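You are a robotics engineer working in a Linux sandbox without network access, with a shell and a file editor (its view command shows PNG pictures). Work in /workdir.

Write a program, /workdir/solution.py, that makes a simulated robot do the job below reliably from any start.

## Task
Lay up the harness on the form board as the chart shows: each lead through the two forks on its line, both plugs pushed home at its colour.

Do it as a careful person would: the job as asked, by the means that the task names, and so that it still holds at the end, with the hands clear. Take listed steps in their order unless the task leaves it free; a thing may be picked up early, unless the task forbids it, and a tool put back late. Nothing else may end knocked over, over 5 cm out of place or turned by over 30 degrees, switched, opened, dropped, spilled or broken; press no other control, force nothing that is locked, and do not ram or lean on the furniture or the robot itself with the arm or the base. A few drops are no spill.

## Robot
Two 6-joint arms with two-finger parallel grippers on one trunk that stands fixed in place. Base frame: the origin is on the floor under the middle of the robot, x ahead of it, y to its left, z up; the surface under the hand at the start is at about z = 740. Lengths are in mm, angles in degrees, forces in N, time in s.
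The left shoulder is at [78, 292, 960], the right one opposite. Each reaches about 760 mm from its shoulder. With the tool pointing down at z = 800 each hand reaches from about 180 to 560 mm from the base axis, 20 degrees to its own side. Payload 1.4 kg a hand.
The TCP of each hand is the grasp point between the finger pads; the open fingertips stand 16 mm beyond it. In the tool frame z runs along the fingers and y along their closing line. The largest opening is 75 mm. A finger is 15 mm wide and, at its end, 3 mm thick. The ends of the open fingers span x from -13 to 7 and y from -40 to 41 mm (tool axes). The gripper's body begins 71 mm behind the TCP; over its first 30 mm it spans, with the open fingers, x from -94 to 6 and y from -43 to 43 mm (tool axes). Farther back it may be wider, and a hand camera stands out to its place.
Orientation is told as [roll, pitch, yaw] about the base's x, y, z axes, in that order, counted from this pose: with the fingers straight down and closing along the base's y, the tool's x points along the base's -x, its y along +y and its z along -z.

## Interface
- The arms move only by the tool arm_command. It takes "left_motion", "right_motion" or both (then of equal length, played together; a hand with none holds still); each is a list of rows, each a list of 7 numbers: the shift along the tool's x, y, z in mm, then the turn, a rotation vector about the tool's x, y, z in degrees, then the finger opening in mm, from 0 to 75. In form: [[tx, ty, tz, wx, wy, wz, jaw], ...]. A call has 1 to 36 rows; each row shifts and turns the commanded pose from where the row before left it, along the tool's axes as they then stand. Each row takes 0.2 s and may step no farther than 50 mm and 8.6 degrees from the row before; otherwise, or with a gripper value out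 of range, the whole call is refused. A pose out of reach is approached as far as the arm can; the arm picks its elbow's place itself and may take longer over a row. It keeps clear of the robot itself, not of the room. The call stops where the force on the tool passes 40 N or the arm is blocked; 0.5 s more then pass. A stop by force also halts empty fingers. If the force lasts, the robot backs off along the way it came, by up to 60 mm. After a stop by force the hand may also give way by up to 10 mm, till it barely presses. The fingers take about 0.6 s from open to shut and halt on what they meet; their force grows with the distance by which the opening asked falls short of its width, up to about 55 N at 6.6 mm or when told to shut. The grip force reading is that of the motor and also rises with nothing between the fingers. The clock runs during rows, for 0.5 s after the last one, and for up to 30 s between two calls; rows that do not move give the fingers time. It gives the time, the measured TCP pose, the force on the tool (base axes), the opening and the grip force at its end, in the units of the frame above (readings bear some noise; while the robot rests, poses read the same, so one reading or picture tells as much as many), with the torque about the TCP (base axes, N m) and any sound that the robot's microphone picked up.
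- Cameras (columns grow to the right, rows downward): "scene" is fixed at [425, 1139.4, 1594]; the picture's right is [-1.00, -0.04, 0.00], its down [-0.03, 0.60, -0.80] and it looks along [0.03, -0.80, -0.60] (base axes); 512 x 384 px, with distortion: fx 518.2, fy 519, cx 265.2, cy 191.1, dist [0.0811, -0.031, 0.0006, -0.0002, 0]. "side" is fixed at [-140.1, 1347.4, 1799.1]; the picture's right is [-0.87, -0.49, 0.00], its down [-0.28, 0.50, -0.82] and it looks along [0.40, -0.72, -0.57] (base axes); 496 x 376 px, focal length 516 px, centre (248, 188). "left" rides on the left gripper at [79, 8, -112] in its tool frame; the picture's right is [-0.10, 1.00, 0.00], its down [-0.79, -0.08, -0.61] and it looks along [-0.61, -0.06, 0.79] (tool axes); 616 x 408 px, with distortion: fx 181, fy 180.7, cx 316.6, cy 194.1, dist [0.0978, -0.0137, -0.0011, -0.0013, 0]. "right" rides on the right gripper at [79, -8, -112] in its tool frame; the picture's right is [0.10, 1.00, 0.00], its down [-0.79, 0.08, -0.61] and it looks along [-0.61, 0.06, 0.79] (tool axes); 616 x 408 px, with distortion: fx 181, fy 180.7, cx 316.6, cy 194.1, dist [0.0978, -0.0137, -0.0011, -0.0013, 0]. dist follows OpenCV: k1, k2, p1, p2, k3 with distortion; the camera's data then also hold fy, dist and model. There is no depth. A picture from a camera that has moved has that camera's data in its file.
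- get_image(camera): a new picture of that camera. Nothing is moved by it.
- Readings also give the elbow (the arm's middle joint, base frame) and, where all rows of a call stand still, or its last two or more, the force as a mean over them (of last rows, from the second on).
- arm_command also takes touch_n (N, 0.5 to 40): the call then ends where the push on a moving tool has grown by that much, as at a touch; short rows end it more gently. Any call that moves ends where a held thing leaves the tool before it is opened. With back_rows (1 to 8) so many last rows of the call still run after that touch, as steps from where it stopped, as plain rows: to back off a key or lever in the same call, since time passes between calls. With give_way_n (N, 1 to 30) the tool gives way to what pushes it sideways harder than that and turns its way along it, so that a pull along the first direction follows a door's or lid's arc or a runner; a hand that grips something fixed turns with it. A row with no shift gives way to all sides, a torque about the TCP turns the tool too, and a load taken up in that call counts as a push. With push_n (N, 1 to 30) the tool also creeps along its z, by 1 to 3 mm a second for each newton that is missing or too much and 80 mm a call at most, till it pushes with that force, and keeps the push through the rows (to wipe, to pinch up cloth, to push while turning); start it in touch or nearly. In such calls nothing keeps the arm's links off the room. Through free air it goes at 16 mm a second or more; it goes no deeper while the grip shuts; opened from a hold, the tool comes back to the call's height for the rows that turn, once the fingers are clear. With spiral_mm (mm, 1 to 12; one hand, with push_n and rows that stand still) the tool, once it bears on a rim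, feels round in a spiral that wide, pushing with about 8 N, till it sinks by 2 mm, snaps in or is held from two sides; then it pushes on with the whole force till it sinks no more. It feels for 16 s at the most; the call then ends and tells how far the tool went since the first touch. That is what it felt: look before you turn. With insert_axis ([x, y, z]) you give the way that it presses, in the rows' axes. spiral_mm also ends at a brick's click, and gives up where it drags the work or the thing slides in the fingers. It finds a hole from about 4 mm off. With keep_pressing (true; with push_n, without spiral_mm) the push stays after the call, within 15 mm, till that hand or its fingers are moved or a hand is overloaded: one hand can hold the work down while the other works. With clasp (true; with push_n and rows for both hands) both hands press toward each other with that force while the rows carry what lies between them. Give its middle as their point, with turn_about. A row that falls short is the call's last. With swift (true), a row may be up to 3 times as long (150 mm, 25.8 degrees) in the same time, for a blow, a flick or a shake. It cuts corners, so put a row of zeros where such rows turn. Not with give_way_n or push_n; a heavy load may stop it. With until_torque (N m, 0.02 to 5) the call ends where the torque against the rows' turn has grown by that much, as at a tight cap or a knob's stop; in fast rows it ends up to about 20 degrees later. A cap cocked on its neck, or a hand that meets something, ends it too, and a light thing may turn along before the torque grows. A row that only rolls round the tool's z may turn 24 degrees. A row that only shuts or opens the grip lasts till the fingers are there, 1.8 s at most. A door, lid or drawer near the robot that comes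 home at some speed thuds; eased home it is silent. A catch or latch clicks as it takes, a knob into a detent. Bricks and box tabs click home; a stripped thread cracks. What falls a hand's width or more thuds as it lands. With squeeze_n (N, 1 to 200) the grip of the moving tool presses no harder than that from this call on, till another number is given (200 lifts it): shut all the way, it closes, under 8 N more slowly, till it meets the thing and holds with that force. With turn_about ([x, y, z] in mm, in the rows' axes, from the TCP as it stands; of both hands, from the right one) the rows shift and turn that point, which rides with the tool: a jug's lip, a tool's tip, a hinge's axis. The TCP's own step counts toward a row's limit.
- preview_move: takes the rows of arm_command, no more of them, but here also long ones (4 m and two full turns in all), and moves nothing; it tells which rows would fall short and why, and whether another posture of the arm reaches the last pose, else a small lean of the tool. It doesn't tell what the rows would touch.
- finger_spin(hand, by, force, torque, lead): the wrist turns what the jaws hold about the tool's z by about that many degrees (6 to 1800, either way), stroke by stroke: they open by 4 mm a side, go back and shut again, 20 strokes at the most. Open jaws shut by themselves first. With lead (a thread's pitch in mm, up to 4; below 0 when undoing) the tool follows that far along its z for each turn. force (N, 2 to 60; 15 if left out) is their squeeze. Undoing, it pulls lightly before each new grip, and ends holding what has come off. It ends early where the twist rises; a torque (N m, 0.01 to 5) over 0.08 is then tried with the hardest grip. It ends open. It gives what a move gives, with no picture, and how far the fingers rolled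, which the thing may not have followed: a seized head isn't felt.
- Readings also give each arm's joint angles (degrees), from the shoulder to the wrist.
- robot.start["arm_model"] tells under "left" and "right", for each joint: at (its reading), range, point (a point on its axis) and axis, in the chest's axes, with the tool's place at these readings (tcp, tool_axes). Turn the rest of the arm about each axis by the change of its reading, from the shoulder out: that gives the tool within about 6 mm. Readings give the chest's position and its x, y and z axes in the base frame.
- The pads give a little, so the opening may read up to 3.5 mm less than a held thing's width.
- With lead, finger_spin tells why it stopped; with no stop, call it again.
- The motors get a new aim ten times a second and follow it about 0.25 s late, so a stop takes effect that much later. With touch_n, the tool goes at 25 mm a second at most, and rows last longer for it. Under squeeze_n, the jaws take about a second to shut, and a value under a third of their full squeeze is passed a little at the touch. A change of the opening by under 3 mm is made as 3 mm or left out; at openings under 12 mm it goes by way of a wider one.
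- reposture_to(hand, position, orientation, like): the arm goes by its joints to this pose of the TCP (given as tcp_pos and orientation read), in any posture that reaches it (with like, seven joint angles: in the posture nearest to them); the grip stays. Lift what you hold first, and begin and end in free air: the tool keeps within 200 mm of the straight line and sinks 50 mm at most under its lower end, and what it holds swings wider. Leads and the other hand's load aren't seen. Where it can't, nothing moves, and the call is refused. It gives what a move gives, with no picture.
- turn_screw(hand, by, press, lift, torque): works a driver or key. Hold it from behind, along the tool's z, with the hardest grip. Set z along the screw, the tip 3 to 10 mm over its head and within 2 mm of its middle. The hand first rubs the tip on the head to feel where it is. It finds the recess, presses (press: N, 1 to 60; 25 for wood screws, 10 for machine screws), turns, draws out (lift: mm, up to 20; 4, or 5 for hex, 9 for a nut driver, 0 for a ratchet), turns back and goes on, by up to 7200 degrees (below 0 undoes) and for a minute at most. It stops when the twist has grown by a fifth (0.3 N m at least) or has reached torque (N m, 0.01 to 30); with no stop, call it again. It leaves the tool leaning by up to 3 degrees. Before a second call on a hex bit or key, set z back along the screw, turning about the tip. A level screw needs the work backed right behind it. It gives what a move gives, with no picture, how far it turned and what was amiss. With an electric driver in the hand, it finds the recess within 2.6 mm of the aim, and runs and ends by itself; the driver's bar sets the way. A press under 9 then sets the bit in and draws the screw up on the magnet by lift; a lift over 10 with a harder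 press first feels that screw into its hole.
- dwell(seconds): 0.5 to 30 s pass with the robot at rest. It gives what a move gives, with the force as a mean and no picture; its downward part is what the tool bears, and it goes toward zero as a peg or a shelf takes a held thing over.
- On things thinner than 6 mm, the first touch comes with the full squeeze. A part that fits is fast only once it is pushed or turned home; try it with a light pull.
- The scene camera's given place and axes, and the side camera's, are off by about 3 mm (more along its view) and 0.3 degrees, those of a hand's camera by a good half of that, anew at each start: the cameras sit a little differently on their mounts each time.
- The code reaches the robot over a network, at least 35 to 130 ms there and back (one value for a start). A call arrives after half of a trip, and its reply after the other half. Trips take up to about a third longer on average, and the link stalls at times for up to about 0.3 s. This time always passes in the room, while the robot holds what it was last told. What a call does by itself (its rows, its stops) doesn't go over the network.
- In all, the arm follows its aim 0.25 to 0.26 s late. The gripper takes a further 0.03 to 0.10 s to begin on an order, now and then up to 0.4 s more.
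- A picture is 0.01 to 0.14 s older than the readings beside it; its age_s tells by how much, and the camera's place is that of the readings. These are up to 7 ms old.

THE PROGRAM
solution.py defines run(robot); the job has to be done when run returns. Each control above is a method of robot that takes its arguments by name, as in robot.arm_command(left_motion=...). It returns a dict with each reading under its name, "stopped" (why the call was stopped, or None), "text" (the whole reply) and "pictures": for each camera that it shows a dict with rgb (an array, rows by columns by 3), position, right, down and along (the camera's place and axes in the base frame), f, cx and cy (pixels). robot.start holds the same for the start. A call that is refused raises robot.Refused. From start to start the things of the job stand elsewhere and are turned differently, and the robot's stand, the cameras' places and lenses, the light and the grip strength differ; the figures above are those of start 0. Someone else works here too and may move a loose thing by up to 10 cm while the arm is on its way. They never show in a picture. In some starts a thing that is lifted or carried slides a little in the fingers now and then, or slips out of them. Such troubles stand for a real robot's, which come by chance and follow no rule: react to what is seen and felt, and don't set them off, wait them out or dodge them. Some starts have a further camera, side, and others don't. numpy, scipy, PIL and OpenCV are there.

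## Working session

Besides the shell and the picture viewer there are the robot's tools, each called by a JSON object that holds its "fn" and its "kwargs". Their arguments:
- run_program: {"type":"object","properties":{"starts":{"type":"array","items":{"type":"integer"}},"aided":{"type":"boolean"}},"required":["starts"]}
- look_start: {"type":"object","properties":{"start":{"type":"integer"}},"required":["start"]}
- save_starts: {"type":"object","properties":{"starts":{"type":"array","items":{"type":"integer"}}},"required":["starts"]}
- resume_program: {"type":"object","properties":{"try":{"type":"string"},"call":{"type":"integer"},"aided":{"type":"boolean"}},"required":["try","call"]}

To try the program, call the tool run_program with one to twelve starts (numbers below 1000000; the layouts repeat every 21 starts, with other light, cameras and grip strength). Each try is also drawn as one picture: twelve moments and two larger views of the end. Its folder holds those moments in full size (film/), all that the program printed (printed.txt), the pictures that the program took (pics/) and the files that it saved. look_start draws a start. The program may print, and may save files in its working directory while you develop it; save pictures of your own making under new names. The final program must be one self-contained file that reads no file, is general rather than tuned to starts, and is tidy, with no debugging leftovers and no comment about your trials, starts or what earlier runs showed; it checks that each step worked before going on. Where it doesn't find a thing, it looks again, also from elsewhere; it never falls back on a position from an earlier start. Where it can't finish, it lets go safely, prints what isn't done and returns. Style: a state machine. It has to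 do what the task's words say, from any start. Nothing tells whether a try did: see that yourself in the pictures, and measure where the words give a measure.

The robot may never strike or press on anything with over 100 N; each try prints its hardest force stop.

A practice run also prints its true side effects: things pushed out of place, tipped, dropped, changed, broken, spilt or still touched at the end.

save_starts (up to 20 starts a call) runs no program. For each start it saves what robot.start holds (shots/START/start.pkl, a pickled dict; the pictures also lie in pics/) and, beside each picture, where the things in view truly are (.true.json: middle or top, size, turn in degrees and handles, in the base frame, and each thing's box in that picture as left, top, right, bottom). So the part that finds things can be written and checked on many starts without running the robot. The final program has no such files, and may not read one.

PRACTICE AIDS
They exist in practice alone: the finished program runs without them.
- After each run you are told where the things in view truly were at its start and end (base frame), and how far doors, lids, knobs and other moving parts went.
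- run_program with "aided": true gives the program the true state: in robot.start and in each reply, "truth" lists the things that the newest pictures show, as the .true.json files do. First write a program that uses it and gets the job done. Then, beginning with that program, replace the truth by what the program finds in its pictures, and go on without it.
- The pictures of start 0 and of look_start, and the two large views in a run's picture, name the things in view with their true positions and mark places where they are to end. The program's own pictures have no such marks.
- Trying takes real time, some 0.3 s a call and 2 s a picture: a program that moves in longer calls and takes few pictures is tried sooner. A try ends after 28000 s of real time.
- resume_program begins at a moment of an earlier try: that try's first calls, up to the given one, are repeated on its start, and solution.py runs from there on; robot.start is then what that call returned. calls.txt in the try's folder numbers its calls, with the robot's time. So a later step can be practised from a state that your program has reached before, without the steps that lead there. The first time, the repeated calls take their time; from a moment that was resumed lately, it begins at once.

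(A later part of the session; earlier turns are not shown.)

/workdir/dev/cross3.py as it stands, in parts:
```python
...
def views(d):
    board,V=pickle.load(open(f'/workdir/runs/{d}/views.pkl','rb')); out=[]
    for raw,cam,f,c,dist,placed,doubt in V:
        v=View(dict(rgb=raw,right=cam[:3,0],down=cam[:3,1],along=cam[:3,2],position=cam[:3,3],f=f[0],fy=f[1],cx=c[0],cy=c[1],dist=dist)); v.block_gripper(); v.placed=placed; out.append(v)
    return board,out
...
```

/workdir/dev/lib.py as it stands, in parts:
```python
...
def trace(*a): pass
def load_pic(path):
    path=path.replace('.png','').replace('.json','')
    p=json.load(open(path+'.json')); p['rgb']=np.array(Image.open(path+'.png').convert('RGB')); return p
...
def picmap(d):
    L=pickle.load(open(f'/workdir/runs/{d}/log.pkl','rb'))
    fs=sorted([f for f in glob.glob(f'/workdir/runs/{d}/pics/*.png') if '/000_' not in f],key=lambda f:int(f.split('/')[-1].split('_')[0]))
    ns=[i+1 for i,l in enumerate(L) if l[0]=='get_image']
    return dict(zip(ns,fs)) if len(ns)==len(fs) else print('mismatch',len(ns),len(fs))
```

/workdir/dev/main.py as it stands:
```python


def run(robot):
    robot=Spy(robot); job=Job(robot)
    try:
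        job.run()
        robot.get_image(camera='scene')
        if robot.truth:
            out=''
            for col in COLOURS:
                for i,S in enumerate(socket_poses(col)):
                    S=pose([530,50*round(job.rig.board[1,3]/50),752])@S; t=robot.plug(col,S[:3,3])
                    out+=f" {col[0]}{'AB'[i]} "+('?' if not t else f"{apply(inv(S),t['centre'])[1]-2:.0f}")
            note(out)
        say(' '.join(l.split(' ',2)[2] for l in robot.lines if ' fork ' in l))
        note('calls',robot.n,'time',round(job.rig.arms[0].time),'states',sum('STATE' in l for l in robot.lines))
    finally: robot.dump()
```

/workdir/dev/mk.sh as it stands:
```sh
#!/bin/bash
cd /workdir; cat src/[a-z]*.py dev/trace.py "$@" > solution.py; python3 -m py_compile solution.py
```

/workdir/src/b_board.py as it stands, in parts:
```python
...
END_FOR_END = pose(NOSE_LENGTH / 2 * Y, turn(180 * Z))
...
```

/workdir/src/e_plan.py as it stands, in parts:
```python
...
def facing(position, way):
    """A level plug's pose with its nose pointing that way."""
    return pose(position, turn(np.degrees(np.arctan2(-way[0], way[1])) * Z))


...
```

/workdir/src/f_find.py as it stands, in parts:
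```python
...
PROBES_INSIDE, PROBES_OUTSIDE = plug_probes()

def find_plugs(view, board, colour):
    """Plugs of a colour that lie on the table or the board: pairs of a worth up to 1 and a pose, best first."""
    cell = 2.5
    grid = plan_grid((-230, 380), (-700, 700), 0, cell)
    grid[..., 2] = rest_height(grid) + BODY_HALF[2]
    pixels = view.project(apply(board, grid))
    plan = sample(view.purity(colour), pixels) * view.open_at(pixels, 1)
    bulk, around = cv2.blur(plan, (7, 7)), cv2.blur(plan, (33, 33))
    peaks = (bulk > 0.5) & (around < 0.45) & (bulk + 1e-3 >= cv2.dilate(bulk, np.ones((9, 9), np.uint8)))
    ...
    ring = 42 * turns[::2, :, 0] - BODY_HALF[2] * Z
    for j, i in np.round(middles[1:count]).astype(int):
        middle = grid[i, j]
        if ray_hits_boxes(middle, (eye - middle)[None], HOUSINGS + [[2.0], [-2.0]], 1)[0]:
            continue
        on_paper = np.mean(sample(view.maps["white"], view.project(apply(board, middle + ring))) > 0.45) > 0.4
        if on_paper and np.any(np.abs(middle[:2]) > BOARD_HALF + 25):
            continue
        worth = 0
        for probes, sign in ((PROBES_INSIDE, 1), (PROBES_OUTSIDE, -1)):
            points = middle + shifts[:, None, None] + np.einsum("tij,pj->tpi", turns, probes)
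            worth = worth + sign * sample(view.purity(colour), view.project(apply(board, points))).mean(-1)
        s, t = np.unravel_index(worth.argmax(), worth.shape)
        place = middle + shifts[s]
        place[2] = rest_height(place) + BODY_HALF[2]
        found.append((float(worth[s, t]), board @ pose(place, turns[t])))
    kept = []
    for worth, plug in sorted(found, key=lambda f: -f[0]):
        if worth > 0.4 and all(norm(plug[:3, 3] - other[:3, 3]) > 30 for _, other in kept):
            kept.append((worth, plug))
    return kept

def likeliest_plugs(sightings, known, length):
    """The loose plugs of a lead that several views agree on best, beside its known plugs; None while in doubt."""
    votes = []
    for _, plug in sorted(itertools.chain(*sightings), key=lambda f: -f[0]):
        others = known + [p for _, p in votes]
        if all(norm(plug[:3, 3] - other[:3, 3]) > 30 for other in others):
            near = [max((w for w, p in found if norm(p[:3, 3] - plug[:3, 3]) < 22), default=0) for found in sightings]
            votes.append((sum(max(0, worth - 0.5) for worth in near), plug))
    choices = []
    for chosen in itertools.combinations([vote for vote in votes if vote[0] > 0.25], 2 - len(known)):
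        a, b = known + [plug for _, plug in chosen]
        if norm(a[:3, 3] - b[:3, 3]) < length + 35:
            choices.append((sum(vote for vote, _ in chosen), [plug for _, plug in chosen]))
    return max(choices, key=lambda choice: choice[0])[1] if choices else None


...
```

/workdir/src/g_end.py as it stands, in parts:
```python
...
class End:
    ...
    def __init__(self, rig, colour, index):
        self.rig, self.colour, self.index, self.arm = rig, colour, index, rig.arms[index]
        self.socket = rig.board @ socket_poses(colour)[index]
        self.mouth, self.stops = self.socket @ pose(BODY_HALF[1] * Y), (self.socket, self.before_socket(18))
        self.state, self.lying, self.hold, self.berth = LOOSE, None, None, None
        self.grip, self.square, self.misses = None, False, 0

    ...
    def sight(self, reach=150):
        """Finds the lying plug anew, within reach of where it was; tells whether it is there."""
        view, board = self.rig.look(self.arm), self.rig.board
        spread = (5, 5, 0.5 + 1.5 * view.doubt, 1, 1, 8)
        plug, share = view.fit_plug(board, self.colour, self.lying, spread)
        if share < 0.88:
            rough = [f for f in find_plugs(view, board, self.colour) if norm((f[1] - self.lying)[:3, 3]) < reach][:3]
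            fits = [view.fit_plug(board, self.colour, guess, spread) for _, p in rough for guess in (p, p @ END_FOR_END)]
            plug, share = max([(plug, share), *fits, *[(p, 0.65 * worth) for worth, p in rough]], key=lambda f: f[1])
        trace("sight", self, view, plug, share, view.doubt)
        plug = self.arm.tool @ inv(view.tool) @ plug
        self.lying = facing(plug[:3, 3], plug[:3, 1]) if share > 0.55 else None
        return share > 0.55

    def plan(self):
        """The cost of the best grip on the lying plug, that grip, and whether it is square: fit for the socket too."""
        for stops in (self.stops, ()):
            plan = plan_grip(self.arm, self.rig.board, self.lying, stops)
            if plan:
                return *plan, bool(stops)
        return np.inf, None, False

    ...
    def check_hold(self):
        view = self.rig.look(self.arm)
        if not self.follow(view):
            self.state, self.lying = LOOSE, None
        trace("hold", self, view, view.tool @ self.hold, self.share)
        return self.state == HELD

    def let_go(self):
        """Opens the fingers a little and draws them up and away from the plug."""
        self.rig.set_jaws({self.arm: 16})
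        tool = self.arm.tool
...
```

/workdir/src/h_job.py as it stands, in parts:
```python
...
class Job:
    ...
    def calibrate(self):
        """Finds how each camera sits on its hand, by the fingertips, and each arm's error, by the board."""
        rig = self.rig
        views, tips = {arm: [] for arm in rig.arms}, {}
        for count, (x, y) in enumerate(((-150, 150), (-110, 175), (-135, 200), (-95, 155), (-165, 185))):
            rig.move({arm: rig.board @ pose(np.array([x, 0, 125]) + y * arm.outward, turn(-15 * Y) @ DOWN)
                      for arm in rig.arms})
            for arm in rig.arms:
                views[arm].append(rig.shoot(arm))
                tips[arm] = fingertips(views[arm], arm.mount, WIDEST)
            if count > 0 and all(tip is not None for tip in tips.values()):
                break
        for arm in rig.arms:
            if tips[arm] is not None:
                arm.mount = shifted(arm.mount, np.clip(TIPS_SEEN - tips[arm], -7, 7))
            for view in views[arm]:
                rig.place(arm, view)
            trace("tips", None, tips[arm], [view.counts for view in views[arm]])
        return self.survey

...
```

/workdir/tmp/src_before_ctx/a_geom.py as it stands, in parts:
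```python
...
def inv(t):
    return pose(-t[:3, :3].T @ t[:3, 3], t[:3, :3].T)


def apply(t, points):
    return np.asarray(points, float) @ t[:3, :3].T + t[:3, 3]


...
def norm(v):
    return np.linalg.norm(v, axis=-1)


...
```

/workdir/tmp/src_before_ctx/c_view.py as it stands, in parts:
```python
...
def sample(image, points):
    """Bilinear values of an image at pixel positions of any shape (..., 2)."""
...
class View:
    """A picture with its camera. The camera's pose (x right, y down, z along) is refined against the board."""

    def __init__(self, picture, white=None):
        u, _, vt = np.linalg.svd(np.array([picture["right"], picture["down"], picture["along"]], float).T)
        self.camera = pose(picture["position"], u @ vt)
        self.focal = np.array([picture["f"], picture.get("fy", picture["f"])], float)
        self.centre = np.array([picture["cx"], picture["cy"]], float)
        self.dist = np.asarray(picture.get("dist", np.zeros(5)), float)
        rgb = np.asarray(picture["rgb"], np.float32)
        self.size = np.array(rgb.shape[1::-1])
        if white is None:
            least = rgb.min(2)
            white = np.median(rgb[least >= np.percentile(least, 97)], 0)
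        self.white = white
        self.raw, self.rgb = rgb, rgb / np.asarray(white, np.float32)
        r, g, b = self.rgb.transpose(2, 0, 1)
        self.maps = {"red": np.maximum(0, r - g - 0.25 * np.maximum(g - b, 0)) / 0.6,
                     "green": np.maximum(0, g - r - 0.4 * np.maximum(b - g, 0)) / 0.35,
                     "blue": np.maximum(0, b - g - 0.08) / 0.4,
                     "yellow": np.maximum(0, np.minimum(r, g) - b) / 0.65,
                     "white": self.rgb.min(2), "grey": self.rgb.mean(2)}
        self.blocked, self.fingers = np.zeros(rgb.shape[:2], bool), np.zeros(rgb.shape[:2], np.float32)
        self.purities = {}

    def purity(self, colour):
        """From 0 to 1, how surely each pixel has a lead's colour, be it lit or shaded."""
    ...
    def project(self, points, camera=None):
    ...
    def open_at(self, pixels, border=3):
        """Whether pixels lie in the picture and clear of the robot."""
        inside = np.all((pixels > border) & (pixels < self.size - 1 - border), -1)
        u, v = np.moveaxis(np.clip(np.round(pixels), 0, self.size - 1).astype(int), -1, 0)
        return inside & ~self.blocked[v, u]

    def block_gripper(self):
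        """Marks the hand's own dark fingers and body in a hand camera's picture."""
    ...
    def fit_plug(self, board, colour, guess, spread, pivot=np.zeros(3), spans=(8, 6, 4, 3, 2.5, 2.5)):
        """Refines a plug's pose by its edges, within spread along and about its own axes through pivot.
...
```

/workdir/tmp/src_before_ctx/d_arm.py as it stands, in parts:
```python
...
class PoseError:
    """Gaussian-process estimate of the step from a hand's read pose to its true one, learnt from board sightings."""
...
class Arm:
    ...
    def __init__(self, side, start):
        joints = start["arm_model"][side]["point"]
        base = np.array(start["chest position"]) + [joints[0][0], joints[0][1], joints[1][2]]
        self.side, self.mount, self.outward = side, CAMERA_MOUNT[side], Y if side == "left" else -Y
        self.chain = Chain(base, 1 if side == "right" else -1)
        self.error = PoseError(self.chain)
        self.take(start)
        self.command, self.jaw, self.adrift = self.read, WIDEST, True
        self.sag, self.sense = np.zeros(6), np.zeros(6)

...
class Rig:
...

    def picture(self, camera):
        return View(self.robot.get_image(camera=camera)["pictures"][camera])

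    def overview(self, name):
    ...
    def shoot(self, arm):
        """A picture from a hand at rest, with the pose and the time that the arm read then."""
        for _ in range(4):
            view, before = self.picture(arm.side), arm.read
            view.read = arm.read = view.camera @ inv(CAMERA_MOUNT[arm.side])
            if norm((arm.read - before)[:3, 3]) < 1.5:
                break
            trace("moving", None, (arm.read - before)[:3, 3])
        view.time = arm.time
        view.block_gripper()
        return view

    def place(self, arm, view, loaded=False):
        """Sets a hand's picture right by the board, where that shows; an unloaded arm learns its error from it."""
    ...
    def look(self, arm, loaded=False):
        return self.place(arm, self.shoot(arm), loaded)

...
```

```bash
cd /workdir && cat dev/resight.py dev/flip.py dev/lib.py dev/dbg_sight.py
```

```text
exec(open('/workdir/dev/lib.py').read())
import os,time
# replays every sight with a poor or middling share through the new candidate choice
for d in sorted(os.listdir('/workdir/runs')):
    if d[:3] not in sys.argv[1:]: continue
    M=picmap(d)
    for n,tag,col,i,cam,tool,p,s,t,board in pickle.load(open(f'/workdir/runs/{d}/ev.pkl','rb')):
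        if tag=='sight' and s<0.88 and n in M and t:
            v=View(load_pic(M[n])); v.block_gripper(); v.camera=cam; spread=(5,5,2,1,1,8)
            rough=[f for f in find_plugs(v,board,col) if norm((f[1]-p)[:3,3])<150][:3]
            fits=[v.fit_plug(board,col,g,spread) for _,q in rough for g in (q,q@END_FOR_END)]
            C=[(p,s),*fits,*[(q,0.65*w) for w,q in rough]]; k=max(range(len(C)),key=lambda k:C[k][1])
            dy=lambda q:round((np.degrees(np.arctan2(-q[0,1],q[1,1]))-t['yaw']+180)%360-180)
            print(d,n,col[0],[(round(float(c[1]),2),dy(c[0])) for c in C],'->',k,'moved',norm((C[k][0]-p)[:2,3]).round(1))
exec(open('/workdir/dev/lib.py').read())
import os,time
def heading(v,col,p):
    # how much likelier the plug points this way than the other
    def m(pts,kind):
        uv=v.project(apply(p,pts)); ok=v.open_at(uv)
        val=sample(v.purity(col),uv)
        return val[ok].mean() if ok.any() else np.nan
    nose=m([(x,y,4.5) for x in (-5,0,5) for y in (17,20,23)],0); boot=m([(x,y,3) for x in (-5,0,5) for y in (-17,-20,-23)],0)
    return nose,boot
R=[]
for d in sorted(os.listdir('/workdir/runs')):
    if d[:3] not in sys.argv[1:]: continue
    M=picmap(d)
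    for n,tag,col,i,cam,tool,p,s,t,board in pickle.load(open(f'/workdir/runs/{d}/ev.pkl','rb')):
        if tag=='sight' and n in M and t:
            v=View(load_pic(M[n])); v.block_gripper(); v.camera=cam; spread=(5,5,2,1,1,8)
            q,s2=v.fit_plug(board,col,p@END_FOR_END,spread)
            dy=lambda q:round((np.degrees(np.arctan2(-q[0,1],q[1,1]))-t['yaw']+180)%360-180)
            C=[(p,s),(q,s2)]
            if abs(dy(p))>90: C=C[::-1]
            row=[]
            for c,sh in C:
                w=0
                for probes,sign in ((PROBES_INSIDE,1),(PROBES_OUTSIDE,-1)):
                    uv=v.project(apply(c,probes)); ok=v.open_at(uv); w+=sign*(sample(v.purity(col),uv)*ok).sum()/max(ok.sum(),1)
                row+=[sh,w,*heading(v,col,c)]
            R.append((d,n,col,row))
pickle.dump(R,open('/workdir/tmp/flip.pkl','wb'))
A=np.array([r[3] for r in R]); print(len(A))
for name,m in (('share',A[:,0]-A[:,4]),('worth',A[:,1]-A[:,5]),('sum',A[:,0]-A[:,4]+A[:,1]-A[:,5]),('sum2',A[:,0]-A[:,4]+2*(A[:,1]-A[:,5]))):
    print(name,np.nanpercentile(m,[0,0.5,1,5,50]))
m=A[:,0]-A[:,4]+A[:,1]-A[:,5]
for k in np.argsort(m)[:6]: print(R[k][:3],A[k])
print('right worth',np.percentile(A[:,1],[0,1,5,50]),'flipped',np.percentile(A[:,5],[50,95,99,100]))
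import glob,pickle,json,sys
from PIL import Image
for f in sorted(glob.glob('/workdir/src/*.py')): exec(compile(open(f).read(),f,'exec'))
np.set_printoptions(precision=2,suppress=True,linewidth=190)
def trace(*a): pass
def load_pic(path):
    path=path.replace('.png','').replace('.json','')
    p=json.load(open(path+'.json')); p['rgb']=np.array(Image.open(path+'.png').convert('RGB')); return p
def save(img,name): Image.fromarray(img).save(name)
def crop_overlay(v,pts,centre,half=40,z=6,more=()):
    c=np.round(centre).astype(int); im=cv2.copyMakeBorder(v.raw.astype(np.uint8),200,200,200,200,cv2.BORDER_CONSTANT)
    c=np.clip(c,-100,700)
    im=cv2.resize(im[c[1]+200-half:c[1]+200+half,c[0]+200-half:c[0]+200+half],None,fx=z,fy=z,interpolation=cv2.INTER_CUBIC)
    for P,col in ((pts,(255,0,255)),(more,(0,255,255))):
        for p in P: cv2.circle(im,tuple(int(x*16) for x in (p-c+half+.5)*z-.5),24,col,-1,cv2.LINE_AA,4)
    return im
def tile(ims,cols):
    ims=list(ims)+[np.zeros_like(ims[0])]*(-len(ims)%cols)
    return np.vstack([np.hstack(ims[k:k+cols]) for k in range(0,len(ims),cols)])
def picmap(d):
    L=pickle.load(open(f'/workdir/runs/{d}/log.pkl','rb'))
    fs=sorted([f for f in glob.glob(f'/workdir/runs/{d}/pics/*.png') if '/000_' not in f],key=lambda f:int(f.split('/')[-1].split('_')[0]))
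    ns=[i+1 for i,l in enumerate(L) if l[0]=='get_image']
    return dict(zip(ns,fs)) if len(ns)==len(fs) else print('mismatch',len(ns),len(fs))
exec(open('/workdir/dev/lib.py').read())
d=sys.argv[1]; M=picmap(d); ims=[]
for n,tag,col,i,cam,tool,p,s,t,board in pickle.load(open(f'/workdir/runs/{d}/ev.pkl','rb')):
    if str(n) in sys.argv[2:] and n in M:
        v=View(load_pic(M[n])); v.block_gripper(); v.camera=cam
        pts,uv,nn,cr=v.plug_edges(p,board); m=v.match_plug(p,board,col,2.5); c=v.project(p[:3,3])
        ims.append(crop_overlay(v,uv,c,40,5,m[1])); raw=v.raw; v.raw=np.repeat(255*v.purity(col)[...,None],3,2); ims.append(crop_overlay(v,[],c,40,5)); print(n,s,v.white,len(uv),len(m[1]),[ (round(w,2),q[:3,3],turn_of(q[:3,:3])[2].round()) for w,q in find_plugs(v,board,col)])
save(tile(ims,4),'/workdir/tmp/m.png')
```

```bash
cd /workdir && cat > dev/white.py <<'EOF'
exec(open('/workdir/dev/lib.py').read())
for d in sys.argv[1:]:
    M=picmap(d); out={}
    for n,f in M.items():
        cam=f.split('_')[-1][:-4]
        v=View(load_pic(f)); out.setdefault(cam,[]).append((n,*v.white))
    for cam,W in out.items():
        W=np.array(W); print(d,cam,len(W),'g pct',np.percentile(W[:,2],[0,2,10,50,90,100]),'low:',[(int(n),int(g)) for n,_,g,_ in W if g<0.85*np.median(W[:,2])])
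EOF
python3 dev/white.py 044_start26 044_start39 044_start21 044_start30
```

```text
044_start26 left 100 g pct [182.  189.  195.  213.5 233.1 249. ] low: []
044_start26 right 82 g pct [118.   122.86 206.   226.5  242.   246.  ] low: [(105, 134), (107, 126), (112, 118), (113, 121), (117, 126), (123, 124), (127, 124), (131, 126)]
044_start26 scene 8 g pct [217.   217.28 218.4  219.   220.3  221.  ] low: []
044_start26 side 7 g pct [200.   200.24 201.2  203.   203.8  205.  ] low: []
044_start39 left 78 g pct [211.   221.08 227.7  242.   255.   255.  ] low: []
044_start39 right 83 g pct [163.   170.92 204.2  219.   236.8  240.  ] low: [(406, 172), (416, 180), (423, 163), (427, 169)]
044_start39 scene 14 g pct [241.  241.  241.  242.  243.7 250. ] low: []
044_start39 side 13 g pct [200.   200.24 201.2  202.   203.   205.  ] low: []
044_start21 left 96 g pct [201.  204.9 209.5 220.  233.5 253. ] low: []
044_start21 right 88 g pct [170.   173.48 180.   192.   204.3  214.  ] low: []
044_start21 scene 6 g pct [213.  213.  213.  213.5 214.5 215. ] low: []
044_start21 side 5 g pct [226.  226.  226.  226.  226.6 227. ] low: []
044_start30 left 100 g pct [190.   197.94 208.   220.   237.   252.  ] low: []
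044_start30 right 73 g pct [190.   194.44 203.2  217.   230.6  242.  ] low: []
044_start30 scene 5 g pct [193. 193. 193. 194. 194. 194.] low: []
044_start30 side 4 g pct [207.  207.  207.  207.5 208.  208. ] low: []
```

```bash
cd /workdir && python3 - <<'EOF'
import re
def sub(path, old, new):
    s=open(path).read(); assert s.count(old)==1,(path,old,s.count(old)); open(path,'w').write(s.replace(old,new))
sub('src/c_view.py','def __init__(self, picture, white=None):','def __init__(self, picture, usual_white=np.zeros(3)):')
sub('src/c_view.py','''        if white is None:
            least = rgb.min(2)
            white = np.median(rgb[least >= np.percentile(least, 97)], 0)
        self.white = white
        self.raw, self.rgb = rgb, rgb / np.asarray(white, np.float32)
''','''        brightest = np.median(rgb[rgb.min(2) >= np.percentile(rgb.min(2), 97)], 0)
        self.white = brightest if brightest.sum() > 0.85 * usual_white.sum() else usual_white
        self.rgb = rgb / self.white.astype(np.float32)
        self.raw = rgb  # trace
''')
sub('src/d_arm.py','''        self.error = PoseError(self.chain)
''','''        self.error, self.white = PoseError(self.chain), np.zeros(3)
''')
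sub('src/d_arm.py','''    def picture(self, camera):
        return View(self.robot.get_image(camera=camera)["pictures"][camera])
''','''    def picture(self, camera, usual_white=np.zeros(3)):
        return View(self.robot.get_image(camera=camera)["pictures"][camera], usual_white)
''')
sub('src/d_arm.py','self.picture(arm.side), arm.read','self.picture(arm.side, arm.white), arm.read')
sub('src/h_job.py','''            for view in views[arm]:
                rig.place(arm, view)
''','''            arm.white = np.median([view.white for view in views[arm]], 0)
            for view in views[arm]:
                rig.place(arm, view)
''')
sub('src/f_find.py','''def find_plugs(view, board, colour):''','''def plug_worth(view, colour, places, turns):
    """Up to 1, how much more of a colour shows inside a plug than round it, for each of its places and turns."""
    worth = 0
    for probes, sign in ((PROBES_INSIDE, 1), (PROBES_OUTSIDE, -1)):
        pixels = view.project(places[:, None, None] + np.einsum("tij,pj->tpi", turns, probes))
        seen = view.open_at(pixels, 0)
        worth = worth + sign * np.sum(seen * sample(view.purity(colour), pixels), -1) / np.maximum(seen.sum(-1), 0.7 * len(probes))
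    return worth


def find_plugs(view, board, colour):''')
sub('src/f_find.py','''        worth = 0
        for probes, sign in ((PROBES_INSIDE, 1), (PROBES_OUTSIDE, -1)):
            points = middle + shifts[:, None, None] + np.einsum("tij,pj->tpi", turns, probes)
            worth = worth + sign * sample(view.purity(colour), view.project(apply(board, points))).mean(-1)
''','''        worth = plug_worth(view, colour, apply(board, middle + shifts), board[:3, :3] @ turns)
''')
sub('src/f_find.py','''def likeliest_plugs(''','''def refind_plug(view, board, colour, guess, reach):
    """The lying plug that a close view shows within reach of a guess, or None.

    Its outline fits nearly as well end for end, so where its colour shows counts too."""
    def fitted(start):
        plug, share = view.fit_plug(board, colour, start, (5, 5, 0.5 + 1.5 * view.doubt, 1, 1, 8))
        return share + plug_worth(view, colour, plug[None, :3, 3], plug[None, :3, :3])[0, 0], share, plug

    fits, rough = [fitted(guess)], []
    if fits[0][1] < 0.88:
        rough = [found for found in find_plugs(view, board, colour) if norm((found[1] - guess)[:3, 3]) < reach][:3]
        fits += [fitted(start) for _, plug in rough for start in (plug, plug @ END_FOR_END)]
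    fits.append(fitted(fits[0][2] @ END_FOR_END))
    _, view.share, plug = max(fits, key=lambda fit: fit[0])
    return plug if view.share > 0.55 else next((plug for worth, plug in rough if worth > 0.85), None)


def likeliest_plugs(''')
s=open('src/g_end.py').read()
a=s.index('        view, board = self.rig.look(self.arm), self.rig.board\n        spread = (5, 5')
b=s.index('    def plan(self):')
s=s[:a]+'''        view = self.rig.look(self.arm)
        plug = refind_plug(view, self.rig.board, self.colour, self.lying, reach)
        trace("sight", self, view, self.lying if plug is None else plug, view.share, view.doubt)
        if plug is not None:
            plug = self.arm.tool @ inv(view.tool) @ plug
        self.lying = None if plug is None else facing(plug[:3, 3], plug[:3, 1])
        return plug is not None

'''+s[b:]
open('src/g_end.py','w').write(s)
EOF
cat > dev/resight.py <<'EOF'
exec(open('/workdir/dev/lib.py').read())
import os,time
# replays every sight through the new candidate choice, from the logged pose and from its flip
bad=0;N=0;none=0
for d in sorted(os.listdir('/workdir/runs')):
    if d[:3] not in sys.argv[1:]: continue
    M=picmap(d); W={}
    for n in sorted(M)[:4]:
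        W[M[n].split('_')[-1]]=View(load_pic(M[n])).white
    for n,tag,col,i,cam,tool,p,s,t,board in pickle.load(open(f'/workdir/runs/{d}/ev.pkl','rb')):
        if tag=='sight' and n in M and t:
            v=View(load_pic(M[n]),W[M[n].split('_')[-1]]); v.block_gripper(); v.camera=cam; v.doubt=1.0
            dy=lambda q:None if q is None else round((np.degrees(np.arctan2(-q[0,1],q[1,1]))-t['yaw']+180)%360-180)
            for g in (p,p@END_FOR_END):
                q=refind_plug(v,board,col,g,150); N+=1
                if q is None or abs(dy(q))>12 or norm((q-p)[:2,3])>9:
                    print(d,n,col[0],'was',round(s,2),dy(p),'guess',dy(g),'->',round(v.share,2),dy(q),None if q is None else norm((q-p)[:2,3]).round(1))
print(N)
EOF
time python3 dev/resight.py 036 044
```

```text
036_start13 323 y was 0.33 -160 guess -160 -> 1.0 1 9.6
036_start13 323 y was 0.33 -160 guess 20 -> 1.0 1 9.6
036_start8 355 y was 0.38 158 guess 158 -> 0.95 -1 9.4
036_start8 355 y was 0.38 158 guess -22 -> 0.95 0 9.4
044_start22 346 y was 0.32 158 guess 158 -> 0.98 -2 9.2
044_start22 346 y was 0.32 158 guess -22 -> 0.98 -2 9.2
044_start26 117 g was 0.57 178 guess -2 -> 0.98 0 9.2
044_start26 127 g was 0.5 -180 guess -180 -> 1.0 0 12.6
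044_start26 127 g was 0.5 -180 guess 0 -> 1.0 0 12.3
970
real	2m27.460s
user	2m24.731s
sys	0m2.661s
```

```bash
cd /workdir && bash dev/mk.sh dev/main.py
```

```text
(no output)
```

{"fn": "run_program", "kwargs": {"starts": [60,47,32,35,25,27,28,34,36,37,38], "aided": true}}

```text
start 60: the program ran to its end; ended at 1748 s after 1223 calls; force stops 2, the hardest at 40 N; side effects: none; picture: runs/046_start60/film.png
truly, at the start (base frame, mm): red lead middle [363.0, -11.0, 743.0]; red plug middle [378.0, 234.0, 747.0], turned -3.0 degrees; red plug middle [349.0, -255.0, 747.0], turned 177.0 degrees; blue lead middle [650.0, -308.0, 743.0]; blue plug middle [651.0, -1.0, 747.0], turned 4.0 degrees; blue plug middle [630.0, -614.0, 747.0], turned 175.0 degrees; yellow lead middle [670.0, 109.0, 743.0]; yellow plug middle [633.0, 404.0, 747.0], turned 7.0 degrees; yellow plug middle [705.0, -186.0, 747.0], turned -173.0 degrees; green lead middle [407.0, -278.0, 743.0]; green plug middle [388.0, -43.0, 747.0], turned 5.0 degrees; green plug middle [427.0, -512.0, 747.0], turned -175.0 degrees
truly, at the end (base frame, mm): red lead middle [542.0, -55.0, 759.0]; red plug middle [552.0, 157.0, 771.0], turned -1.0 degrees; red plug middle [608.0, -257.0, 772.0], turned -179.0 degrees; blue lead middle [547.0, -92.0, 765.0]; blue plug middle [464.0, 158.0, 772.0], turned 0.0 degrees; blue plug middle [558.0, -368.0, 772.0], turned -180.0 degrees; yellow lead middle [494.0, -173.0, 760.0]; yellow plug middle [579.0, 92.0, 761.0], turned -26.0 degrees; yellow plug middle [484.0, -454.0, 752.0], turned 160.0 degrees; green lead middle [506.0, -51.0, 761.0]; green plug middle [508.0, 158.0, 772.0], turned 0.0 degrees; green plug middle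 [452.0, -238.0, 772.0], turned -180.0 degrees
Not done: the yellow lead.
 rA -1 rB -1 gA 0 gB -0 bA 0 bB -0 yA -66 yB 106
calls 1223 time 1748 states 155
real 3762

start 47: the program ran to its end; ended at 726 s after 509 calls; force stops 1, the hardest at 40 N; side effects: none; picture: runs/046_start47/film.png
truly, at the start (base frame, mm): red lead middle [374.0, 105.0, 743.0]; red plug middle [384.0, 350.0, 747.0], turned -2.0 degrees; red plug middle [364.0, -140.0, 747.0], turned 178.0 degrees; blue lead middle [718.0, -138.0, 743.0]; blue plug middle [738.0, 168.0, 747.0], turned 0.0 degrees; blue plug middle [699.0, -444.0, 747.0], turned 176.0 degrees; yellow lead middle [737.0, 90.0, 744.0]; yellow plug middle [721.0, 381.0, 747.0], turned -4.0 degrees; yellow plug middle [740.0, -194.0, 747.0], turned 156.0 degrees; green lead middle [373.0, -282.0, 743.0]; green plug middle [390.0, -47.0, 747.0], turned -4.0 degrees; green plug middle [356.0, -516.0, 747.0], turned 176.0 degrees
truly, at the end (base frame, mm): red lead middle [543.0, -54.0, 760.0]; red plug middle [552.0, 157.0, 772.0], turned 1.0 degrees; red plug middle [608.0, -258.0, 773.0], turned -180.0 degrees; blue lead middle [531.0, -101.0, 763.0]; blue plug middle [464.0, 158.0, 772.0], turned 0.0 degrees; blue plug middle [558.0, -368.0, 772.0], turned -179.0 degrees; yellow lead middle [503.0, -100.0, 763.0]; yellow plug middle [596.0, 158.0, 772.0], turned 0.0 degrees; yellow plug middle [504.0, -348.0, 772.0], turned 180.0 degrees; green lead middle [508.0, -49.0, 763.0]; green plug middle [508.0, 158.0, 772.0], turned 0.0 degrees; green plug middle [451.0, -238.0, 773.0], turned -179.0 degrees
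 rA -1 rB -0 gA 0 gB -0 bA 0 bB -0 yA 0 yB -0
calls 509 time 726 states 73
real 1461

start 32: the program ran to its end; ended at 1371 s after 727 calls; force stops 0; side effects: none; picture: runs/046_start32/film.png
truly, at the start (base frame, mm): red lead middle [384.0, 182.0, 743.0]; red plug middle [415.0, 425.0, 747.0], turned -7.0 degrees; red plug middle [353.0, -62.0, 747.0], turned 173.0 degrees; blue lead middle [750.0, -56.0, 743.0]; blue plug middle [773.0, 244.0, 747.0], turned 12.0 degrees; blue plug middle [729.0, -361.0, 747.0], turned 175.0 degrees; yellow lead middle [678.0, 117.0, 743.0]; yellow plug middle [667.0, 414.0, 747.0], turned 2.0 degrees; yellow plug middle [688.0, -180.0, 747.0], turned -178.0 degrees; green lead middle [403.0, -213.0, 743.0]; green plug middle [383.0, 21.0, 747.0], turned 5.0 degrees; green plug middle [423.0, -448.0, 747.0], turned -175.0 degrees
truly, at the end (base frame, mm): red lead middle [319.0, 133.0, 730.0]; red plug middle [386.0, 345.0, 753.0], turned 49.0 degrees; red plug middle [356.0, -62.0, 752.0], turned 101.0 degrees; blue lead middle [750.0, -56.0, 743.0]; blue plug middle [773.0, 244.0, 747.0], turned 12.0 degrees; blue plug middle [729.0, -361.0, 747.0], turned 175.0 degrees; yellow lead middle [512.0, 20.0, 762.0]; yellow plug middle [596.0, 257.0, 772.0], turned -1.0 degrees; yellow plug middle [504.0, -248.0, 772.0], turned 179.0 degrees; green lead middle [508.0, 51.0, 760.0]; green plug middle [508.0, 258.0, 772.0], turned 0.0 degrees; green plug middle [452.0, -138.0, 772.0], turned -180.0 degrees
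Not done: the red lead.
Not done: the blue lead, which is caught in the chart.
 rA 87 rB -96 gA 0 gB -0 bA -14 bB 93 yA -1 yB -0
calls 727 time 1371 states 129
real 3056

start 35: the program ran to its end; ended at 403 s after 301 calls; force stops 0; side effects: none; picture: runs/046_start35/film.png
truly, at the start (base frame, mm): red lead middle [375.0, 175.0, 743.0]; red plug middle [388.0, 419.0, 747.0], turned -3.0 degrees; red plug middle [362.0, -70.0, 747.0], turned 177.0 degrees; blue lead middle [659.0, -89.0, 743.0]; blue plug middle [666.0, 218.0, 747.0], turned -1.0 degrees; blue plug middle [652.0, -397.0, 747.0], turned 179.0 degrees; yellow lead middle [777.0, 43.0, 743.0]; yellow plug middle [788.0, 338.0, 747.0], turned -2.0 degrees; yellow plug middle [768.0, -250.0, 748.0], turned 166.0 degrees; green lead middle [387.0, -238.0, 743.0]; green plug middle [386.0, -3.0, 747.0], turned 0.0 degrees; green plug middle [389.0, -473.0, 747.0], turned -180.0 degrees
truly, at the end (base frame, mm): red lead middle [544.0, 45.0, 760.0]; red plug middle [552.0, 258.0, 772.0], turned 0.0 degrees; red plug middle [608.0, -158.0, 773.0], turned 180.0 degrees; blue lead middle [546.0, 9.0, 763.0]; blue plug middle [464.0, 258.0, 772.0], turned 0.0 degrees; blue plug middle [558.0, -268.0, 773.0], turned 180.0 degrees; yellow lead middle [777.0, 43.0, 743.0]; yellow plug middle [788.0, 338.0, 747.0], turned -2.0 degrees; yellow plug middle [768.0, -250.0, 748.0], turned 166.0 degrees; green lead middle [510.0, 51.0, 763.0]; green plug middle [508.0, 258.0, 772.0], turned 1.0 degrees; green plug middle [452.0, -138.0, 772.0], turned -180.0 degrees
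Not done: the yellow lead, which is caught in the chart.
 rA 0 rB -0 gA 0 gB -0 bA 0 bB -0 yA 80 yB 2
calls 301 time 403 states 45
real 829

start 25: the program ran to its end; ended at 761 s after 549 calls; force stops 0; side effects: none; picture: runs/046_start25/film.png
truly, at the start (base frame, mm): red lead middle [358.0, 186.0, 743.0]; red plug middle [367.0, 431.0, 747.0], turned -2.0 degrees; red plug middle [349.0, -59.0, 747.0], turned 178.0 degrees; blue lead middle [738.0, -118.0, 743.0]; blue plug middle [743.0, 185.0, 747.0], turned 8.0 degrees; blue plug middle [730.0, -423.0, 747.0], turned -178.0 degrees; yellow lead middle [731.0, 8.0, 744.0]; yellow plug middle [684.0, 299.0, 747.0], turned 8.0 degrees; yellow plug middle [763.0, -282.0, 747.0], turned 171.0 degrees; green lead middle [401.0, -250.0, 743.0]; green plug middle [397.0, -15.0, 747.0], turned 1.0 degrees; green plug middle [404.0, -485.0, 747.0], turned -179.0 degrees
truly, at the end (base frame, mm): red lead middle [543.0, -5.0, 760.0]; red plug middle [552.0, 208.0, 772.0], turned 0.0 degrees; red plug middle [608.0, -208.0, 772.0], turned -180.0 degrees; blue lead middle [548.0, -40.0, 764.0]; blue plug middle [464.0, 208.0, 772.0], turned 0.0 degrees; blue plug middle [558.0, -318.0, 773.0], turned -180.0 degrees; yellow lead middle [503.0, -51.0, 774.0]; yellow plug middle [596.0, 208.0, 772.0], turned -1.0 degrees; yellow plug middle [504.0, -298.0, 772.0], turned -180.0 degrees; green lead middle [508.0, 1.0, 763.0]; green plug middle [508.0, 208.0, 772.0], turned -1.0 degrees; green plug middle [451.0, -188.0, 773.0], turned -178.0 degrees
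 rA 0 rB -0 gA 0 gB -0 bA 0 bB -0 yA 0 yB -0
calls 548 time 761 states 76
real 1541

start 27: the program ran to its end; ended at 567 s after 422 calls; force stops 0; side effects: none; picture: runs/046_start27/film.png
truly, at the start (base frame, mm): red lead middle [355.0, 114.0, 743.0]; red plug middle [351.0, 359.0, 747.0], turned 1.0 degrees; red plug middle [359.0, -131.0, 747.0], turned -179.0 degrees; blue lead middle [703.0, -48.0, 743.0]; blue plug middle [729.0, 258.0, 747.0], turned -5.0 degrees; blue plug middle [678.0, -354.0, 747.0], turned 175.0 degrees; yellow lead middle [745.0, 137.0, 743.0]; yellow plug middle [740.0, 434.0, 747.0], turned 1.0 degrees; yellow plug middle [749.0, -160.0, 747.0], turned -179.0 degrees; green lead middle [387.0, -196.0, 743.0]; green plug middle [395.0, 39.0, 747.0], turned -2.0 degrees; green plug middle [380.0, -431.0, 747.0], turned 178.0 degrees
truly, at the end (base frame, mm): red lead middle [543.0, 45.0, 760.0]; red plug middle [552.0, 258.0, 772.0], turned 0.0 degrees; red plug middle [608.0, -158.0, 772.0], turned -179.0 degrees; blue lead middle [545.0, 8.0, 763.0]; blue plug middle [464.0, 258.0, 772.0], turned 0.0 degrees; blue plug middle [558.0, -268.0, 773.0], turned -180.0 degrees; yellow lead middle [504.0, 1.0, 770.0]; yellow plug middle [596.0, 257.0, 773.0], turned -1.0 degrees; yellow plug middle [504.0, -248.0, 772.0], turned 180.0 degrees; green lead middle [503.0, 40.0, 764.0]; green plug middle [508.0, 258.0, 772.0], turned 1.0 degrees; green plug middle [452.0, -138.0, 772.0], turned -180.0 degrees
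 rA 0 rB -0 gA 0 gB -0 bA 0 bB -0 yA -1 yB -0
calls 422 time 566 states 61
real 1131

start 28: the program ran to its end; ended at 865 s after 611 calls; force stops 0; side effects: none; picture: runs/046_start28/film.png
truly, at the start (base frame, mm): red lead middle [383.0, 303.0, 743.0]; red plug middle [414.0, 546.0, 747.0], turned -7.0 degrees; red plug middle [352.0, 60.0, 747.0], turned 173.0 degrees; blue lead middle [747.0, -27.0, 743.0]; blue plug middle [714.0, 277.0, 747.0], turned 3.0 degrees; blue plug middle [769.0, -333.0, 747.0], turned -175.0 degrees; yellow lead middle [726.0, 192.0, 744.0]; yellow plug middle [769.0, 482.0, 747.0], turned 0.0 degrees; yellow plug middle [696.0, -94.0, 747.0], turned -165.0 degrees; green lead middle [377.0, -171.0, 743.0]; green plug middle [392.0, 64.0, 747.0], turned -4.0 degrees; green plug middle [362.0, -405.0, 747.0], turned 176.0 degrees
truly, at the end (base frame, mm): red lead middle [542.0, 96.0, 759.0]; red plug middle [552.0, 308.0, 772.0], turned 0.0 degrees; red plug middle [607.0, -107.0, 772.0], turned -178.0 degrees; blue lead middle [541.0, 60.0, 763.0]; blue plug middle [464.0, 308.0, 772.0], turned 0.0 degrees; blue plug middle [558.0, -218.0, 772.0], turned -180.0 degrees; yellow lead middle [514.0, 37.0, 762.0]; yellow plug middle [596.0, 308.0, 772.0], turned -1.0 degrees; yellow plug middle [504.0, -198.0, 772.0], turned -179.0 degrees; green lead middle [508.0, 101.0, 762.0]; green plug middle [508.0, 308.0, 772.0], turned 0.0 degrees; green plug middle [452.0, -88.0, 772.0], turned -180.0 degrees
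 rA 0 rB -1 gA 0 gB -0 bA 0 bB -0 yA 0 yB -0
calls 611 time 865 states 75
real 1745

start 34: the program ran to its end; ended at 622 s after 447 calls; force stops 2, the hardest at 40 N; side effects: none; picture: runs/046_start34/film.png
truly, at the start (base frame, mm): red lead middle [384.0, 209.0, 743.0]; red plug middle [402.0, 454.0, 747.0], turned -4.0 degrees; red plug middle [365.0, -35.0, 747.0], turned 176.0 degrees; blue lead middle [745.0, -48.0, 743.0]; blue plug middle [758.0, 259.0, 747.0], turned -2.0 degrees; blue plug middle [732.0, -355.0, 747.0], turned 178.0 degrees; yellow lead middle [671.0, 187.0, 743.0]; yellow plug middle [618.0, 479.0, 747.0], turned 10.0 degrees; yellow plug middle [724.0, -106.0, 747.0], turned -170.0 degrees; green lead middle [404.0, -180.0, 743.0]; green plug middle [398.0, 55.0, 747.0], turned 2.0 degrees; green plug middle [411.0, -415.0, 747.0], turned -178.0 degrees
truly, at the end (base frame, mm): red lead middle [543.0, 45.0, 760.0]; red plug middle [552.0, 257.0, 772.0], turned 0.0 degrees; red plug middle [608.0, -158.0, 772.0], turned -180.0 degrees; blue lead middle [546.0, 9.0, 764.0]; blue plug middle [464.0, 258.0, 772.0], turned 0.0 degrees; blue plug middle [558.0, -268.0, 773.0], turned -180.0 degrees; yellow lead middle [510.0, 20.0, 763.0]; yellow plug middle [596.0, 258.0, 772.0], turned 0.0 degrees; yellow plug middle [504.0, -248.0, 772.0], turned 180.0 degrees; green lead middle [510.0, 51.0, 762.0]; green plug middle [508.0, 258.0, 772.0], turned 0.0 degrees; green plug middle [452.0, -138.0, 772.0], turned -180.0 degrees
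 rA -1 rB -0 gA 0 gB -0 bA 0 bB -0 yA 0 yB -0
calls 447 time 622 states 63
real 1254

start 36: the program ran to its end; ended at 1360 s after 885 calls; force stops 0; side effects: none; picture: runs/046_start36/film.png
truly, at the start (base frame, mm): red lead middle [376.0, 136.0, 743.0]; red plug middle [399.0, 380.0, 747.0], turned -5.0 degrees; red plug middle [353.0, -108.0, 747.0], turned 175.0 degrees; blue lead middle [654.0, -267.0, 743.0]; blue plug middle [677.0, 39.0, 747.0], turned -4.0 degrees; blue plug middle [632.0, -574.0, 747.0], turned 176.0 degrees; yellow lead middle [720.0, 21.0, 743.0]; yellow plug middle [714.0, 318.0, 747.0], turned 1.0 degrees; yellow plug middle [725.0, -276.0, 747.0], turned -179.0 degrees; green lead middle [412.0, -276.0, 743.0]; green plug middle [397.0, -41.0, 747.0], turned 4.0 degrees; green plug middle [428.0, -511.0, 747.0], turned -176.0 degrees
truly, at the end (base frame, mm): red lead middle [543.0, -54.0, 760.0]; red plug middle [552.0, 158.0, 772.0], turned 0.0 degrees; red plug middle [608.0, -258.0, 772.0], turned -179.0 degrees; blue lead middle [342.0, -167.0, 742.0]; blue plug middle [384.0, 129.0, 747.0], turned -23.0 degrees; blue plug middle [376.0, -461.0, 747.0], turned 162.0 degrees; yellow lead middle [377.0, -156.0, 746.0]; yellow plug middle [358.0, 138.0, 748.0], turned -5.0 degrees; yellow plug middle [412.0, -439.0, 754.0], turned 146.0 degrees; green lead middle [509.0, -49.0, 763.0]; green plug middle [508.0, 158.0, 772.0], turned 0.0 degrees; green plug middle [452.0, -238.0, 773.0], turned -179.0 degrees
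Not done: the blue lead.
Not done: the yellow lead.
 rA 0 rB -0 gA 0 gB -0 bA -29 bB 93 yA -20 yB 91
calls 885 time 1360 states 158
real 2571

start 37: the program ran to its end; ended at 604 s after 455 calls; force stops 0; side effects: none; picture: runs/046_start37/film.png
truly, at the start (base frame, mm): red lead middle [374.0, 106.0, 743.0]; red plug middle [399.0, 350.0, 747.0], turned -5.0 degrees; red plug middle [355.0, -138.0, 747.0], turned 176.0 degrees; blue lead middle [702.0, -36.0, 743.0]; blue plug middle [728.0, 271.0, 747.0], turned -5.0 degrees; blue plug middle [677.0, -342.0, 747.0], turned 175.0 degrees; yellow lead middle [745.0, 142.0, 743.0]; yellow plug middle [757.0, 439.0, 747.0], turned -2.0 degrees; yellow plug middle [734.0, -155.0, 747.0], turned 178.0 degrees; green lead middle [394.0, -198.0, 743.0]; green plug middle [387.0, 37.0, 747.0], turned 0.0 degrees; green plug middle [404.0, -433.0, 747.0], turned -177.0 degrees
truly, at the end (base frame, mm): red lead middle [544.0, 45.0, 760.0]; red plug middle [552.0, 257.0, 771.0], turned 0.0 degrees; red plug middle [608.0, -158.0, 773.0], turned -180.0 degrees; blue lead middle [544.0, 7.0, 763.0]; blue plug middle [464.0, 258.0, 772.0], turned 0.0 degrees; blue plug middle [558.0, -268.0, 773.0], turned -180.0 degrees; yellow lead middle [511.0, 20.0, 765.0]; yellow plug middle [596.0, 257.0, 773.0], turned -1.0 degrees; yellow plug middle [504.0, -248.0, 772.0], turned -180.0 degrees; green lead middle [509.0, 51.0, 762.0]; green plug middle [508.0, 258.0, 772.0], turned 0.0 degrees; green plug middle [452.0, -138.0, 772.0], turned -180.0 degrees
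 rA -1 rB -0 gA 0 gB -0 bA 0 bB -0 yA -1 yB -0
calls 455 time 604 states 61
real 1227

start 38: the program ran to its end; ended at 569 s after 425 calls; force stops 0; side effects: none; picture: runs/046_start38/film.png
truly, at the start (base frame, mm): red lead middle [353.0, 167.0, 743.0]; red plug middle [357.0, 412.0, 747.0], turned -1.0 degrees; red plug middle [349.0, -78.0, 747.0], turned 179.0 degrees; blue lead middle [757.0, -38.0, 743.0]; blue plug middle [795.0, 267.0, 747.0], turned -7.0 degrees; blue plug middle [719.0, -343.0, 747.0], turned 173.0 degrees; yellow lead middle [705.0, 202.0, 743.0]; yellow plug middle [696.0, 499.0, 747.0], turned 2.0 degrees; yellow plug middle [714.0, -95.0, 747.0], turned -178.0 degrees; green lead middle [391.0, -127.0, 743.0]; green plug middle [386.0, 108.0, 747.0], turned 1.0 degrees; green plug middle [396.0, -362.0, 747.0], turned -179.0 degrees
truly, at the end (base frame, mm): red lead middle [544.0, 95.0, 760.0]; red plug middle [552.0, 308.0, 772.0], turned 1.0 degrees; red plug middle [608.0, -108.0, 772.0], turned 180.0 degrees; blue lead middle [548.0, 59.0, 765.0]; blue plug middle [464.0, 308.0, 772.0], turned 1.0 degrees; blue plug middle [558.0, -218.0, 773.0], turned -180.0 degrees; yellow lead middle [512.0, 70.0, 764.0]; yellow plug middle [596.0, 308.0, 772.0], turned 1.0 degrees; yellow plug middle [504.0, -198.0, 772.0], turned -180.0 degrees; green lead middle [508.0, 101.0, 762.0]; green plug middle [508.0, 308.0, 772.0], turned 0.0 degrees; green plug middle [452.0, -88.0, 772.0], turned -180.0 degrees
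 rA 0 rB -0 gA 0 gB -0 bA 0 bB -0 yA 0 yB -0
calls 425 time 569 states 60
real 1182
```

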